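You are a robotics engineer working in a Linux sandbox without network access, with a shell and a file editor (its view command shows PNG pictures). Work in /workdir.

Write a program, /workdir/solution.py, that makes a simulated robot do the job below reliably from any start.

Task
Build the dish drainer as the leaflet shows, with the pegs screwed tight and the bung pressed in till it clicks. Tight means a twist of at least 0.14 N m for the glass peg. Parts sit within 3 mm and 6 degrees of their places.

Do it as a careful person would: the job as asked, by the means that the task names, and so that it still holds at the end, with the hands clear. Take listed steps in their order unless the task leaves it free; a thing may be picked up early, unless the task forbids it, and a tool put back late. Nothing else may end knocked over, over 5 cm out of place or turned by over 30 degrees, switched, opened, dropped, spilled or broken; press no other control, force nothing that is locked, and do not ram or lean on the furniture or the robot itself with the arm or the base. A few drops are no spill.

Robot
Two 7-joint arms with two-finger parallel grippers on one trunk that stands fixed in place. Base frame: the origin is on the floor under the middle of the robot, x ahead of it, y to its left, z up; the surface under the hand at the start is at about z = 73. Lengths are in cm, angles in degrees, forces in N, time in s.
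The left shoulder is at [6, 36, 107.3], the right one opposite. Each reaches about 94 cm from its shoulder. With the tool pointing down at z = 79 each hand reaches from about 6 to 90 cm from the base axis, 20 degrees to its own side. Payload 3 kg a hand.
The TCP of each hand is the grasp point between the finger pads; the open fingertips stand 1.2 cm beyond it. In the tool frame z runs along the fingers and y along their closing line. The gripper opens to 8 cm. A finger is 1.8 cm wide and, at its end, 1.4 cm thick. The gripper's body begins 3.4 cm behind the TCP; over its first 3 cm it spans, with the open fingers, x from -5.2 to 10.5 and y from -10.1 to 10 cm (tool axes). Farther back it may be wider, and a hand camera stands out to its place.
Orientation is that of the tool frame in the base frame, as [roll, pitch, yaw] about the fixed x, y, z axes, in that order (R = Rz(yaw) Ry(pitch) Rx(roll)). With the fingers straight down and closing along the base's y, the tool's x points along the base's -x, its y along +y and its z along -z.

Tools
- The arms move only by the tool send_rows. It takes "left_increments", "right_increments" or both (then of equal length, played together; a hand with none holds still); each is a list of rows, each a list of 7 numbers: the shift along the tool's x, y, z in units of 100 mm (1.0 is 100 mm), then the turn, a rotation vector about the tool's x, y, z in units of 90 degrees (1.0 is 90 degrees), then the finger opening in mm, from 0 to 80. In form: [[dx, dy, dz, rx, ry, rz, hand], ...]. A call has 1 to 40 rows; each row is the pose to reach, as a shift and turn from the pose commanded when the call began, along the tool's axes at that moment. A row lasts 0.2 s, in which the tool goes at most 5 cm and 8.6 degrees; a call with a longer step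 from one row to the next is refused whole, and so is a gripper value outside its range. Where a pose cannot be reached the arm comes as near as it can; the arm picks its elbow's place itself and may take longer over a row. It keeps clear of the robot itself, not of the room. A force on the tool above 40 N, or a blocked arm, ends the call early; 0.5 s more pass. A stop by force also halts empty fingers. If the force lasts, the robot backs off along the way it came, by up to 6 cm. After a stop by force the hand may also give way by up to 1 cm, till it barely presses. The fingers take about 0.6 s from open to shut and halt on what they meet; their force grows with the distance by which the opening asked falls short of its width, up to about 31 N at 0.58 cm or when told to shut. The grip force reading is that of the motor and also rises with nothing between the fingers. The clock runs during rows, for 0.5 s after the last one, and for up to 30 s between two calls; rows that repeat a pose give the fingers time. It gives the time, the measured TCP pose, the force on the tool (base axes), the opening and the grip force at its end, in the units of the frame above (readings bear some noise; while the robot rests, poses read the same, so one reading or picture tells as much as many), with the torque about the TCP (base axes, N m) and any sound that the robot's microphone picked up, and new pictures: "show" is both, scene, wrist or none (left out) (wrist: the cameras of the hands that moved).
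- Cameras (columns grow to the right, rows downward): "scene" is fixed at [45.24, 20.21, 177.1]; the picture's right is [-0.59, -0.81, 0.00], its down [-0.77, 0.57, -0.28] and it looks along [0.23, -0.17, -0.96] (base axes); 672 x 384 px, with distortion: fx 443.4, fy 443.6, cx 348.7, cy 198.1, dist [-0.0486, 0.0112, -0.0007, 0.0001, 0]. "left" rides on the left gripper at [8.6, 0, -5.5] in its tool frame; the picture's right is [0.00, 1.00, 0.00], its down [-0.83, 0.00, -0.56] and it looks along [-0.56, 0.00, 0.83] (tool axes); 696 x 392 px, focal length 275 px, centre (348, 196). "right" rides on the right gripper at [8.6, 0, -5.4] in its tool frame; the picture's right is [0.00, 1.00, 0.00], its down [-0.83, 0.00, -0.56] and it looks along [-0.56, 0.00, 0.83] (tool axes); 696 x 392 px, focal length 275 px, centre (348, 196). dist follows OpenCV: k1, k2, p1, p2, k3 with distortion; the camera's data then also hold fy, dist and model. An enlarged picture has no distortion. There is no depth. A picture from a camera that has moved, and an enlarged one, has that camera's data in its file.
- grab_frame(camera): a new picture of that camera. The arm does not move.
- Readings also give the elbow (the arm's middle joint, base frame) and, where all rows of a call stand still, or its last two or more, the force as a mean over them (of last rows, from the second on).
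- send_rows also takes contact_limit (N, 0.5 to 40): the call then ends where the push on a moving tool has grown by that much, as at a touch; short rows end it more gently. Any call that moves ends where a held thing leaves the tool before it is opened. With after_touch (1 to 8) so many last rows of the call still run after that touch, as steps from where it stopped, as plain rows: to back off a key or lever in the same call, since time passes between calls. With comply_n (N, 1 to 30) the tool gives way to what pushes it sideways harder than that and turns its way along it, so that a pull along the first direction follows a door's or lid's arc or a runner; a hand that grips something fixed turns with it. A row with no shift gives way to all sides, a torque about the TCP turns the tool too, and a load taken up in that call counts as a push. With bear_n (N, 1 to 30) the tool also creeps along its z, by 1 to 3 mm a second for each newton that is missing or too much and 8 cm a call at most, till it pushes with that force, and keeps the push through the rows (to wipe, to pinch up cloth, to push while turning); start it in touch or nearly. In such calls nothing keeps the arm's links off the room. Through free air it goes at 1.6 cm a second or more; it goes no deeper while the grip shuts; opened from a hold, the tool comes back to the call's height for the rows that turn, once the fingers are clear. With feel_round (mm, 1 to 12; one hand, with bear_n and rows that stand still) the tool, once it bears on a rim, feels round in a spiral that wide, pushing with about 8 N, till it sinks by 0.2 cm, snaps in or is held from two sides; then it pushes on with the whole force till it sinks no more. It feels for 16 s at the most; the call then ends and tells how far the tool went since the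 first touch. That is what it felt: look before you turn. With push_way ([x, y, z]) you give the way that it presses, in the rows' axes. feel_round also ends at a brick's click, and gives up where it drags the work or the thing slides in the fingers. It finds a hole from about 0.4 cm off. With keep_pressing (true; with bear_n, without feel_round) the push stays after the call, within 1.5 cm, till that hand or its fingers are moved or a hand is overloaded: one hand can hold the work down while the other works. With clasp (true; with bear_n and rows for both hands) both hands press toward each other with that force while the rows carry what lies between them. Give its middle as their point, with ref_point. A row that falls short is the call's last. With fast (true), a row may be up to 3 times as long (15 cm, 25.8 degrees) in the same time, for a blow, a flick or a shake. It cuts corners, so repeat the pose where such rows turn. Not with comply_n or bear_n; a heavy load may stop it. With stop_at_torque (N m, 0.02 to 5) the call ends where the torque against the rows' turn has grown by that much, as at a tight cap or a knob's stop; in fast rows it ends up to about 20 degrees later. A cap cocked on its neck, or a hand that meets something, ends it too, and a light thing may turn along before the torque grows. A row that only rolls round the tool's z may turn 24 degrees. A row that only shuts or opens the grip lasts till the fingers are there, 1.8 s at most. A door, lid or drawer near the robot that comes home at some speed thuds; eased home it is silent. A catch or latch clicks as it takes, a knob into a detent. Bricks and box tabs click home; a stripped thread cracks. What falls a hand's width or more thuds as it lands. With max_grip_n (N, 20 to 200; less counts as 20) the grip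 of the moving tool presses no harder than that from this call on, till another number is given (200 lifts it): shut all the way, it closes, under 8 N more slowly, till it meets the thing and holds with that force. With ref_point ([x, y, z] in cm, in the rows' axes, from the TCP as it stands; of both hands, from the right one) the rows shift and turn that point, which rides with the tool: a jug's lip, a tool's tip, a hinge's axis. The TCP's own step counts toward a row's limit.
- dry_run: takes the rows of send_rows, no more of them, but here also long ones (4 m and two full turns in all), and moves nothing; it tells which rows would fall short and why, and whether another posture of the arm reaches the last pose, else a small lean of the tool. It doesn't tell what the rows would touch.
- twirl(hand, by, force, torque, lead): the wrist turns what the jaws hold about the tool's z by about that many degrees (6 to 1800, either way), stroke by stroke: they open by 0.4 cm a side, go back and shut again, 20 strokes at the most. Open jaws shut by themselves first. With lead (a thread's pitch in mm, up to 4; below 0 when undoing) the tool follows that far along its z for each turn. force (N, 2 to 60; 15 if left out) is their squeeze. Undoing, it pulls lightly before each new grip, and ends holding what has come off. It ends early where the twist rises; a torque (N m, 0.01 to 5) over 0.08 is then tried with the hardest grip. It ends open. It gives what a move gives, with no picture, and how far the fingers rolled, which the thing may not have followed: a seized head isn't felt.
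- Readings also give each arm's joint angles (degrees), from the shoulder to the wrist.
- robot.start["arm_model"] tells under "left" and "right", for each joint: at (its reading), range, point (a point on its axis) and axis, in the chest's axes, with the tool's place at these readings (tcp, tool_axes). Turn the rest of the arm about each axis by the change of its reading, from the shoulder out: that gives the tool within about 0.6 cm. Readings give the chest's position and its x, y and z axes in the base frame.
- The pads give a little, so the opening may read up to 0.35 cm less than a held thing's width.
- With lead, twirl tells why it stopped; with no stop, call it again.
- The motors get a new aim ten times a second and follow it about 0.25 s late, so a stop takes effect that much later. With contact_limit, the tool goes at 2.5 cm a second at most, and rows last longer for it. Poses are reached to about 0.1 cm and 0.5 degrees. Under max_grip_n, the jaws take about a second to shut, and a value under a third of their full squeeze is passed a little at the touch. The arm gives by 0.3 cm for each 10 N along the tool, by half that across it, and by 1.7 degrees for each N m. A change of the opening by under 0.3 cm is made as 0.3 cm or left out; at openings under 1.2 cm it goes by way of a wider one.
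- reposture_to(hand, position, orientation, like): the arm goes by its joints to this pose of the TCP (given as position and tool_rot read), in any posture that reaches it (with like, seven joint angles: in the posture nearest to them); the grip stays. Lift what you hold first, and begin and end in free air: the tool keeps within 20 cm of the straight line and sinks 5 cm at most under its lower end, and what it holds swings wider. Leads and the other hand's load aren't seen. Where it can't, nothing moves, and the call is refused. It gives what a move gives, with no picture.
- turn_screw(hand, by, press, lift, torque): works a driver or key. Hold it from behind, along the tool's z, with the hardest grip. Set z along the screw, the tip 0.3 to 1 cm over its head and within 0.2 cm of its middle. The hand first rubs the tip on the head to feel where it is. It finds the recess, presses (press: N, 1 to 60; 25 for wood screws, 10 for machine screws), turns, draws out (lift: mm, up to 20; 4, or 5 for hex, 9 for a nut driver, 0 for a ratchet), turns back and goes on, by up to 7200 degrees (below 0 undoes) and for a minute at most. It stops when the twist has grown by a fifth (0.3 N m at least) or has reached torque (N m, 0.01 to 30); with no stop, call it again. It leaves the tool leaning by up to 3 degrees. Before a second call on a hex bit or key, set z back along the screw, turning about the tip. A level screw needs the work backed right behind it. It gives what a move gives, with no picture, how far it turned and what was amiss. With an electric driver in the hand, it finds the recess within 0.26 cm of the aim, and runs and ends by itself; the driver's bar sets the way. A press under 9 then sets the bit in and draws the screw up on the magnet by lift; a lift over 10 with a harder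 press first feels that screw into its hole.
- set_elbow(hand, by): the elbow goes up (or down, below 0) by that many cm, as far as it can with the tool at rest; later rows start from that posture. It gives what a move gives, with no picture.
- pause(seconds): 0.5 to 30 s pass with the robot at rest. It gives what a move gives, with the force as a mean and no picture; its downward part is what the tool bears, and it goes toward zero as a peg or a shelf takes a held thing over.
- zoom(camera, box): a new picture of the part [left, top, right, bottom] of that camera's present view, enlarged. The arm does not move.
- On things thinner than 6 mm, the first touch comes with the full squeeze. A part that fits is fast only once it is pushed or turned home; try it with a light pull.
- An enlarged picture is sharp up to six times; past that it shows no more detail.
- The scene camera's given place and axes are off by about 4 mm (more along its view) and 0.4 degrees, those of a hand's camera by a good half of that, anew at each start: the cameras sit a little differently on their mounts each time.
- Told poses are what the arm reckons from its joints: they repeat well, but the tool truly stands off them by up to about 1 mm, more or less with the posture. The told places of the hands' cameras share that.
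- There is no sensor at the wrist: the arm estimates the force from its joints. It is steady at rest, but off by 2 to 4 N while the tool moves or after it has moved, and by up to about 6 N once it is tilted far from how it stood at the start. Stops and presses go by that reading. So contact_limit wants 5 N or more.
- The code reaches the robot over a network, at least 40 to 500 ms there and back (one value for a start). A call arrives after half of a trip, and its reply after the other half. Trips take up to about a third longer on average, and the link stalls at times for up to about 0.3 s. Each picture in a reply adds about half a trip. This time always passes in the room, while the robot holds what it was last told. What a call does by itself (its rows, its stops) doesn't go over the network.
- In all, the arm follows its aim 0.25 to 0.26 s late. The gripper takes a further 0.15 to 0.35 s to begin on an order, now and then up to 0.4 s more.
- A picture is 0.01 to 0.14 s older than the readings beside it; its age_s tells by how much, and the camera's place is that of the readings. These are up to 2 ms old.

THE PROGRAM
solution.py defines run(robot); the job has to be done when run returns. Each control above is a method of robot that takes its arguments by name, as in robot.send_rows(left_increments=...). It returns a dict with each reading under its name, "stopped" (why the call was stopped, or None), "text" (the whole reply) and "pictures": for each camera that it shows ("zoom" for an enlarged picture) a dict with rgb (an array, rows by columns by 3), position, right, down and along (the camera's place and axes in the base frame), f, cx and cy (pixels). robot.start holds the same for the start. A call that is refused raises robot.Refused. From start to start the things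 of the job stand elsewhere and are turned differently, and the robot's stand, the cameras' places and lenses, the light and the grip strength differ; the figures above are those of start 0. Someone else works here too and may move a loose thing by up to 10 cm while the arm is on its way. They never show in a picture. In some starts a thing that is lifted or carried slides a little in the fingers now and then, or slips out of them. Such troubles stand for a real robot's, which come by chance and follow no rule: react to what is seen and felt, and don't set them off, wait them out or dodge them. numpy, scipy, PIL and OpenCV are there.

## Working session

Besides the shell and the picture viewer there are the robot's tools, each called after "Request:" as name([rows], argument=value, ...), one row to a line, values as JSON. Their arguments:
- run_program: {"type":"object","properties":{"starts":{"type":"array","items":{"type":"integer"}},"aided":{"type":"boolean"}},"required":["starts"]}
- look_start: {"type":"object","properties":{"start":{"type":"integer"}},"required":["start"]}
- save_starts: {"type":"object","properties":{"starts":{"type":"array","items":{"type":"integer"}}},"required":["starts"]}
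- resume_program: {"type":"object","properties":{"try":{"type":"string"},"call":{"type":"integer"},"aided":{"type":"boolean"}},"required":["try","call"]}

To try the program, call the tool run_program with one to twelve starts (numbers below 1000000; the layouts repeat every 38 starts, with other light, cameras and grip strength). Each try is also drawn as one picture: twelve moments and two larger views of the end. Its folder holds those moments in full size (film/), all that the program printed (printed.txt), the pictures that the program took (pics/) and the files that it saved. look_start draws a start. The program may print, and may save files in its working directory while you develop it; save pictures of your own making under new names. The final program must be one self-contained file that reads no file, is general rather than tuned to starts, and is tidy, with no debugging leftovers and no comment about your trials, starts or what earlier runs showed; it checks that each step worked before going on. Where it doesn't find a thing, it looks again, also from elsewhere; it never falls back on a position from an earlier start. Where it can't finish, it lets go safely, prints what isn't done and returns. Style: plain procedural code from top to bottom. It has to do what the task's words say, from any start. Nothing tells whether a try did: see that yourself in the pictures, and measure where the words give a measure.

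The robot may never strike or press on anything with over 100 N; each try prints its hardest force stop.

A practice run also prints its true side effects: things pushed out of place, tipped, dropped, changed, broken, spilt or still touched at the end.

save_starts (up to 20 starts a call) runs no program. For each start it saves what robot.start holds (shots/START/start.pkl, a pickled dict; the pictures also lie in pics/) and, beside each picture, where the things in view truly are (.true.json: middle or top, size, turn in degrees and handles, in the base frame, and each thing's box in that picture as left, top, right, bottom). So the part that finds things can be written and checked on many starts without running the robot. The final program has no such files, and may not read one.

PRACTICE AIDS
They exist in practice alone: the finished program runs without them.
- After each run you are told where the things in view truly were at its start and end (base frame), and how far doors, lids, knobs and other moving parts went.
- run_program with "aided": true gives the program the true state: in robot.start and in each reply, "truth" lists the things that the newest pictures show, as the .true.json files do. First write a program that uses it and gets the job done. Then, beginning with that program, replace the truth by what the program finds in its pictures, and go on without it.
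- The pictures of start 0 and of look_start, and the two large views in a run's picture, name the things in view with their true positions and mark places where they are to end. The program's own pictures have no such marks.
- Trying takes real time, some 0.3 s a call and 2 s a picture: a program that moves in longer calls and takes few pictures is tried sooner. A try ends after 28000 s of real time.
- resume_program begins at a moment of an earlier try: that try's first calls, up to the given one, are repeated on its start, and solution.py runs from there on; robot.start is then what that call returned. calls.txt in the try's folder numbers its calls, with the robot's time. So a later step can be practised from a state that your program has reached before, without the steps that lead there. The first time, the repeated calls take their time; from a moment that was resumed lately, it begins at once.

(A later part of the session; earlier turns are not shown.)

View /tmp/m.png

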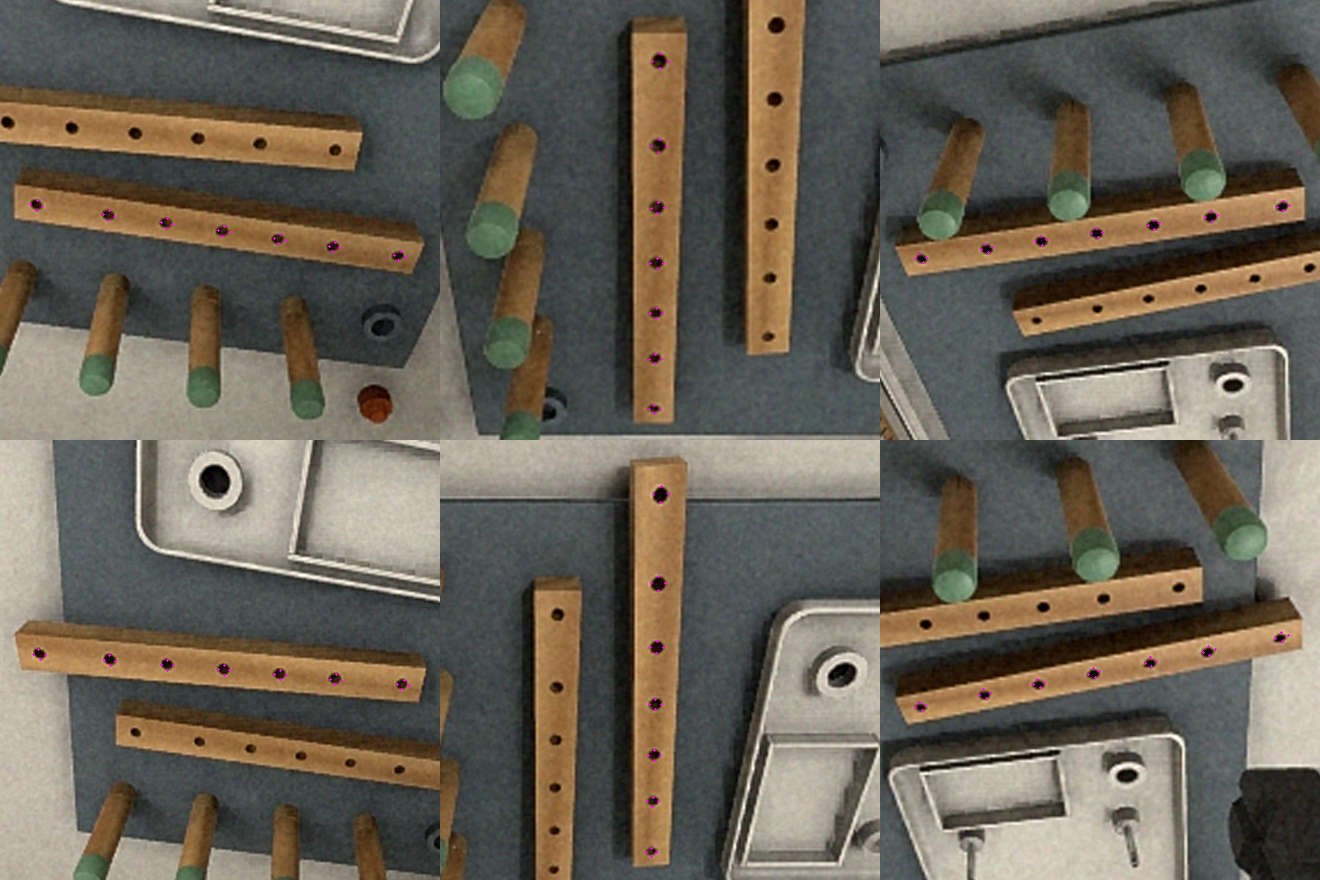

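```bash
cd /workdir; ls; wc -l src/*.py
```

```text
build.py
e1.py
e2.py
e3.py
e4.py
e5.py
e6.py
e7.py
e8.py
e9.py
ed.py
efull.py
ev.sh
geo.py
lg.sh
lib0.py
lib1.py
mock.py
mont.py
pics
runs
shots
solution.py
src
start0
t1.py
t10.py
t11.py
t12.py
t13.py
t14.py
t15.py
t16.py
t17.py
t18.py
t19.py
t2.py
t20.py
t21.py
t22.py
t23.py
t24.py
t25.py
t26.py
t27.py
t28.py
t29.py
t3.py
t30.py
t31.py
t32.py
t33.py
t4.py
t5.py
t6.py
t7.py
t8.py
t9.py
v
   94 src/10_head.py
  120 src/15_parts.py
  247 src/20_vision.py
  129 src/30_motion.py
  113 src/35_room.py
  123 src/40_look.py
  236 src/45_find.py
   95 src/50_plan.py
  143 src/60_handle.py
  305 src/70_fit.py
   46 src/80_run.py
   18 src/90_dbg.py
    6 src/91_dev.py
 1675 total
```

```bash
cd /workdir; cat src/10_head.py src/15_parts.py src/30_motion.py
```

```text
"""Builds the dish drainer: rails, pegs, hoops, bung, cutlery holder, divider.

Lengths are in cm, angles in degrees, poses are 4 x 4 matrices in the robot's base frame.
"""
import itertools
import re

import cv2
import numpy as np
from scipy.spatial.transform import Rotation

HANDS = ("left", "right")
UP = np.array([0.0, 0.0, 1.0])
S = {}  # the robot, its last readings and what is known of the things on the table


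# ---------------------------------------------------------------- poses

def turn(axis, degrees):
    T = np.eye(4)
    axis = np.eye(3)["xyz".index(axis)] if isinstance(axis, str) else axis
    T[:3, :3] = Rotation.from_rotvec(np.radians(degrees) * axis).as_matrix()
    return T


def shift(x, y, z):
    T = np.eye(4)
    T[:3, 3] = x, y, z
    return T


def inv(T):
    out = np.eye(4)
    out[:3, :3] = T[:3, :3].T
    out[:3, 3] = -T[:3, :3].T @ T[:3, 3]
    return out


def carry(T, points):
    return np.asarray(points, float) @ T[:3, :3].T + T[:3, 3]


def nudge(x):
    """The pose of a shift x[:3] and a rotation vector x[3:]."""
    T = shift(*x[:3])
    T[:3, :3] = Rotation.from_rotvec(np.radians(x[3:6])).as_matrix()
    return T


def as_six(T):
    return np.r_[T[:3, 3], Rotation.from_matrix(T[:3, :3]).as_rotvec(degrees=True)]


def unit(v):
    return v / (np.linalg.norm(v, axis=-1, keepdims=True) + 1e-12)


def angle(a, b):
    return np.degrees(np.arccos(np.clip(unit(a) @ unit(b), -1, 1)))


def heading(v):
    return np.degrees(np.arctan2(v[1], v[0]))


def wrap(degrees):
    return (degrees + 180) % 360 - 180


DOWN = turn("y", 180)  # the tool pointing down, its camera on the robot's side


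# ---------------------------------------------------------------- shapes, as convex sets of corners

def block(xs, ys, zs):
    return np.array(list(itertools.product(xs, ys, zs)), float)


def circle(radius, z, n=32):
    a = np.linspace(0, 2 * np.pi, n, endpoint=False)
    return np.c_[radius * np.cos(a), radius * np.sin(a), np.full(n, z)]


def lathe(*profile):
    return np.vstack([circle(radius, z) for radius, z in profile])


def rounded(half_x, half_y, radius, z):
    a = np.radians(np.add.outer([0, 90, 180, 270], np.linspace(0, 90, 6)))
    x = np.array([[1], [-1], [-1], [1]]) * (half_x - radius) + radius * np.cos(a)
    y = np.array([[1], [1], [-1], [-1]]) * (half_y - radius) + radius * np.sin(a)
    return np.c_[x.ravel(), y.ravel(), np.full(x.size, z)]




# ---------------------------------------------------------------- the kit
# A part's frame has z up as it is fitted, and its origin in the middle of its underside. The base's frame
# has x toward the leaflet and y toward the hoops; its origin lies on the parts board. The board's frame is
# where the base stood at first.

BOARD_THICKNESS, TRAY_FLOOR = 1.0, 0.6
STUD_X, STUD_Y, STUD_TOP, BOSS_TOP = 5.5, (-6.8, 13.8), 4.5, 1.6
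RAIL_TOP = BOSS_TOP + 2.0
HOOP_HOLES = (-6.4, -3.2, 0.0, 3.2, 6.4)
DRAIN = (-5.8, -12.2, 1.57)
FRAME = (2.82, -11.98)
BOARD = block((-14, 16), (-38, 38), (-BOARD_THICKNESS, 0))
TABLE = block((-43, 38), (-60, 60), (-BOARD_THICKNESS,))
WALL_Y = -63.0

DRAIN_RIM = (circle(0.72, DRAIN[2]) + (DRAIN[0], DRAIN[1], 0), UP, "hole")
FRAME_RIM = (rounded(4.33, 2.92, 0.01, 1.75) + (*FRAME, 0), UP, "hole")
BASE = {"pieces": [(np.vstack([rounded(9.5, 16.0, 1.38, z) for z in (0.53, 1.73)]), "white")], "rims": [DRAIN_RIM]}


def walls(x, y, half_x, half_y, thickness, top):
    xs, ys = x + np.array([-half_x, half_x]), y + np.array([-half_y, half_y])
    return ([block((a, a - np.sign(a - x) * thickness), ys, (0, top)) for a in xs]
            + [block(xs, (b, b - np.sign(b - y) * thickness), (0, top)) for b in ys])


TRAY = block((-9.5, 9.5), (-16, 16), (0, TRAY_FLOOR))
ON_BASE = (
    walls(0, 0, 9.5, 16.0, 0.5, 1.75) + walls(*FRAME, 4.65, 3.25, 0.3, 1.75)
    + [lathe((1.3, 0), (1.3, DRAIN[2])) + (DRAIN[0], DRAIN[1], 0)]
    + [lathe((radius, 0), (radius, top)) + (x, y, 0) for x in (STUD_X, -STUD_X) for y in STUD_Y
       for radius, top in ((0.9, BOSS_TOP), (0.3, STUD_TOP))])
STANDS = {"hoop": [block((x - 1.0, x + 1.0), (19.5, 36.5), (0, 2.0)) for x in (2.5, 13.5)],
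          "divider": [block((-8.3, -6.3), (19.8, 25.8), (0, 2.6))],
          "bung": [lathe((1.3, 0), (1.3, 0.9)) + (12.8, -33.5, 0)]}
ON_BOARD = (
    sum(STANDS.values(), [])
    # the pins on which the pegs stand
    + [lathe((0.2, 0), (0.2, 0.6)) + (-10.5 + 5.8 * k, -33.5, 0) for k in range(4)]
    # the leaflet, which leans back, and the wall
    + [block((x, 40), (-22, 22), (0, 1.55 * (x - 17.5))) for x in np.arange(18.3, 36)]
    + [block((-70, 60), (WALL_Y - 20, WALL_Y + 1), (0, 45))])


def hoop_pieces(half=5.5, height=8.23, bend=2.0, rod=0.285):
    path = [(half, 0.0, 0.0)] + [(half - bend + bend * np.cos(a), height - bend + bend * np.sin(a), a)
                                 for a in np.radians(np.linspace(0, 90, 5))]
    path += [(-x, z, np.pi - a) for x, z, a in path[::-1]]
    ring = circle(rod, 0, 12)
    rings = [np.c_[x + ring[:, 0] * np.cos(a), ring[:, 1], z + ring[:, 0] * np.sin(a)] for x, z, a in path]
    return [(np.vstack(rings[i:i + 2]), "dark") for i in range(len(rings) - 1)]


def rail_holes():
    top = [(circle(0.32, 2.0) + (x, 0, 0), UP, "hole") for x in HOOP_HOLES + (-10.3, 10.3)]
    return top + [(circle(0.32, 0.0) + (x, 0, 0), -UP, "hole") for x in (-10.3, 10.3)]


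# rests: the turns from upright in which the part stays put; twins: how many turns about z look alike
UPRIGHT, FLIPPED = np.eye(4), turn("x", 180)
KIT = {
    "rail": {"count": 2, "twins": 2, "rests": [UPRIGHT, turn("x", 90), FLIPPED, turn("y", -90)], "rims": rail_holes(),
             "pieces": [(block((-11.5, 11.5), (-1.1, 1.1), (0, 2.0)), "wood")]},
    "peg": {"count": 4, "twins": 24, "rests": [UPRIGHT, turn("y", 90)],
            "rims": [(circle(0.8, 8.6), UP, "crease")],
            "pieces": [(lathe((0.8, 0), (0.9, 0.9), (0.9, 7.2)), "wood"),
                       (lathe((0.92, 7.2), (0.92, 8.3), (0.8, 8.6)), "mint")]},
    "hoop": {"count": 5, "twins": 2, "rests": [UPRIGHT, turn("x", 90)], "pieces": hoop_pieces()},
    "bung": {"count": 1, "twins": 24, "rests": [UPRIGHT, turn("y", 90), FLIPPED],
             "rims": [(circle(1.04, 2.2), UP, "crease"), (circle(0.58, 0), -UP, "crease")],
             "pieces": [(lathe((0.58, 0), (0.69, 0.12), (0.69, 0.8)), "orange"),
                        (lathe((1.2, 0.8), (1.2, 2.0), (1.04, 2.2)), "orange")]},
    "holder": {"count": 1, "twins": 2, "rests": [UPRIGHT, turn("x", 90), turn("y", 90), FLIPPED],
               "rims": [(rounded(3.93, 2.54, 0.38, 9.0), UP, "hole")],
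               "pieces": [(np.vstack([rounded(4.17, 2.8, 0.66, z) for z in (0, 9.0)]), "green")]},
    "divider": {"count": 1, "twins": 2, "rests": [UPRIGHT, turn("x", 90)],
                "pieces": [(block((-2.45, 2.45), (-0.2, 0.2), (0, 10.4)), "pale")]},
}

# Where a part may be gripped: the point between the pads, the closing line, the part's width there, the fingers'
# opening, their widest slant from the part's z, how many places on the pad may serve, and the grip's cost.
HOLDS = {
    "rail": ([((s, 0, 1.2), "y", 2.2, 3.6, 38, 2, (s / 3.5) ** 2) for s in np.arange(-9, 9.1, 1.5)]
             + [((s, 0, 1.0), closing, width, width + 1.4, 180, 3, 6 + s / 2)
                for s in (0, 10) for closing, width in (("y", 2.2), ("z", 2.0))]),
    "peg": [((0, 0, 7.2), "y", 1.8, 3.2, 90, 3, 0), ((0, 0, 4.3), "y", 1.8, 3.2, 90, 3, 4)],
    "hoop": ([((s, 0, 8.23), "y", 0.57, 2.0, 38, 1, s ** 2 / 2) for s in (-2, -1, 0, 1, 2)]
             + [((s, 0, 5.2), "x", 0.57, 2.0, 90, 9, 5) for s in (-5.5, 5.5)]),
    "bung": [((0, 0, 1.4), "y", 2.4, 3.6, 180, 7, 0), ((0, 0, 1.4), "y", 2.4, 3.0, 135, 9, 4),
             ((0, 0, 1.1), "z", 2.2, 3.4, 0, 3, 1)],
    "holder": ([((s, 0, 8.1), "y", 5.6, 7.2, 90, 2, abs(s) / 2) for s in (-3, -1.5, 0, 1.5, 3)]
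               + [((s, 0, 0.9), "y", 5.6, 7.2, 180, 1, 3) for s in (-3, 0, 3)]
               + [((s, y, 8.1), "x", 0.3, 2.0, 53, 1, 4) for s in (-4.06, 4.06) for y in (-1.0, 1.0)]),
    "divider": ([((0, 0, 9.9), "x", 4.9, 6.3, 90, 9, 0)]
                + [((s, 0, 9.8), "y", 0.4, 2.0, 53, 2, 4 + abs(s) / 2) for s in (-1.5, 0, 1.5)]),
}


def corners_of(kind):
    return np.vstack([corners for corners, _ in KIT[kind]["pieces"]])


def middle_of(kind):
    return (corners_of(kind).min(0) + corners_of(kind).max(0)) / 2


def pieces_of(part):
    return [carry(part["pose"], corners) for corners, _ in KIT[part["kind"]]["pieces"]]


def centre_of(part):
    return carry(part["pose"], middle_of(part["kind"]))


def resting(kind, rest, x, y, level):
    """The pose of a part that lies turned by `rest` on that level, with its middle over (x, y)."""
    T = rest @ shift(*-middle_of(kind))
    return shift(x, y, level - carry(T, corners_of(kind))[:, 2].min()) @ T


# ---------------------------------------------------------------- moving

UPPER_ARM, FOREARM = 32.66, 39.28


def side_of(hand):
    return 1 if hand == "left" else -1


def other(hand):
    return HANDS[hand == "left"]


def reading(hand, name):
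    return np.array(S["reply"][hand + "_" + name])


def tool(hand):
    T = shift(*reading(hand, "position"))
    T[:3, :3] = Rotation.from_euler("xyz", reading(hand, "tool_rot"), degrees=True).as_matrix()
    return T


def facing(position, yaw=0, lean=0):
    """A tool pose; with lean above 0 the fingers point away from the camera's side."""
    return shift(*position) @ turn("z", yaw) @ turn("y", -lean) @ DOWN


def raised(T, by):
    return shift(0, 0, by) @ T


def posture(hand, T):
    """The arm, elbow up, at tool poses T: the wrist from the shoulder, the forearm's direction, the wrist's
    bend, and its roll from the middle of its range."""
    z = T[..., :3, 2]
    flange = T[..., :3, 3] - 20.7 * z - S["shoulder"][hand]
    forearm = flange
    for _ in range(3):
        outward = unit(forearm - z * np.sum(forearm * z, -1, keepdims=True))
        wrist = flange - 8.8 * outward
        span = np.linalg.norm(wrist, axis=-1)
        dip = np.arccos(np.clip((span ** 2 + FOREARM ** 2 - UPPER_ARM ** 2) / (2 * span * FOREARM), -1, 1))
        slope = (np.arcsin(wrist[..., 2] / span) - dip - np.radians(12.1))[..., None]
        forearm = unit(wrist * (1, 1, 0)) * np.cos(slope) + UP * np.sin(slope)
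    bend = np.degrees(np.arccos(np.clip(np.sum(forearm * z, -1), -1, 1)))
    bend *= np.sign(np.sum(outward * np.cross(np.cross(forearm, UP), z), -1))
    roll = np.degrees(np.arctan2(-np.sum(outward * T[..., :3, 1], -1), -np.sum(outward * T[..., :3, 0], -1)))
    return wrist, forearm, bend, wrap(roll + 45 * side_of(hand))


def strain(hand, T):
    """What it costs the arm to hold the tool at T; infinite where it can't."""
    wrist, _, bend, roll = posture(hand, T)
    span = np.linalg.norm(wrist, axis=-1)
    sideways = np.sum(T[..., :3, 2] * np.cross(UP, unit(wrist * (1, 1, 0))), -1)
    # the elbow swings out to the side from which the tool leans
    along = (span ** 2 + UPPER_ARM ** 2 - FOREARM ** 2) / (2 * span)
    swing = np.sqrt(np.maximum(UPPER_ARM ** 2 - along ** 2, 0)) * sideways
    elbow_y = S["shoulder"][hand][1] + (along * wrist[..., 1] - swing * wrist[..., 0]) / span
    cost = (np.maximum(span - 68, 0) ** 2 / 3 + np.maximum(30 - bend, 0) / 8 + np.abs(swing) / 10
            + np.abs(roll - 45 * side_of(hand)) / 200 + np.maximum(np.abs(roll) - 125, 0) / 15)
    fine = (span < 71.2) & (span > 28) & (bend > 12) & (np.abs(roll) < 148)
    return np.where(fine & (elbow_y > S["board"][1, 3] + WALL_Y + 15), cost, np.inf)


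def lean_and_yaw(hand, T):
    """Splits a tool pose into its lean, as a rotation vector, and its yaw within the wrist's range."""
    lean = unit(np.cross(-UP, T[:3, 2])) * angle(-UP, T[:3, 2])
    yaw = heading((inv(nudge(np.r_[0, 0, 0, lean])) @ T @ DOWN)[:3, 0])
    about = heading(T[:3, 3] - S["shoulder"][hand]) + posture(hand, T)[3] - 45 * side_of(hand)
    return np.r_[T[:3, 3], lean, about + wrap(yaw - about)]


def line(hand, start, end, step=4.0, swing=7.0):
    """Evenly spaced tool poses after `start`, up to `end`."""
    a, b = lean_and_yaw(hand, start), lean_and_yaw(hand, end)
    d = b - a
    n = int(max(np.linalg.norm(d[:3]) / step, np.linalg.norm(d[3:]) / swing)) + 1
    return [nudge(x[:6]) @ turn("z", x[6]) @ DOWN for x in a + np.arange(1, n + 1)[:, None] * d / n]


def send(hand, poses, opening=None, **options):
    """Plays tool poses as rows. Returns whether the call ran to its end."""
    if opening is not None:
        S["opening"][hand] = opening
    start = tool(hand)
    while poses:
        rows = [as_six(inv(start) @ T) for T in poses[:40]]
        rows = list(itertools.takewhile(lambda x: np.linalg.norm(x[3:]) < 160, rows))
        increments = [list(x / (10, 10, 10, 90, 90, 90)) + [10 * S["opening"][hand]] for x in rows]
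        S["reply"] = S["robot"].send_rows(**{hand + "_increments": increments}, **options)
        S["clicks"] += "heard: snap" in S["reply"]["text"]
        start, poses = poses[len(rows) - 1], poses[len(rows):]
        told(hand, len(rows), options, start)  # dbg
        if S["reply"]["stopped"]:
            return False
    return True


def move(hand, T, opening=None, step=4.0, **options):
    return send(hand, line(hand, tool(hand), T, step), opening, **options)


def grip(hand, opening):
    send(hand, [tool(hand)], opening)
    return float(reading(hand, "width"))


def ease(hand):
    """Takes the weight off what the hand presses on."""
    if not S["reply"]["stopped"]:
        move(hand, raised(tool(hand), 0.04 * max(reading(hand, "contact_force")[2] - 2, 0)))


def push(hand, force, depth):
    """Goes straight down, by about that depth at the most, till it meets that force."""
    move(hand, raised(tool(hand), -depth - 0.05 * force - 0.2), step=0.12, contact_limit=force)
    ease(hand)


def tuck(hand):
    """Raises an elbow that has wandered out to one side."""
    left = np.cross(UP, unit(posture(hand, tool(hand))[0] * (1, 1, 0)))
    if abs((reading(hand, "elbow") - S["shoulder"][hand]) @ left) > 4:
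        S["reply"] = S["robot"].set_elbow(hand=hand, by=20)
        told(hand, 0, "set_elbow", tool(hand))  # dbg
```

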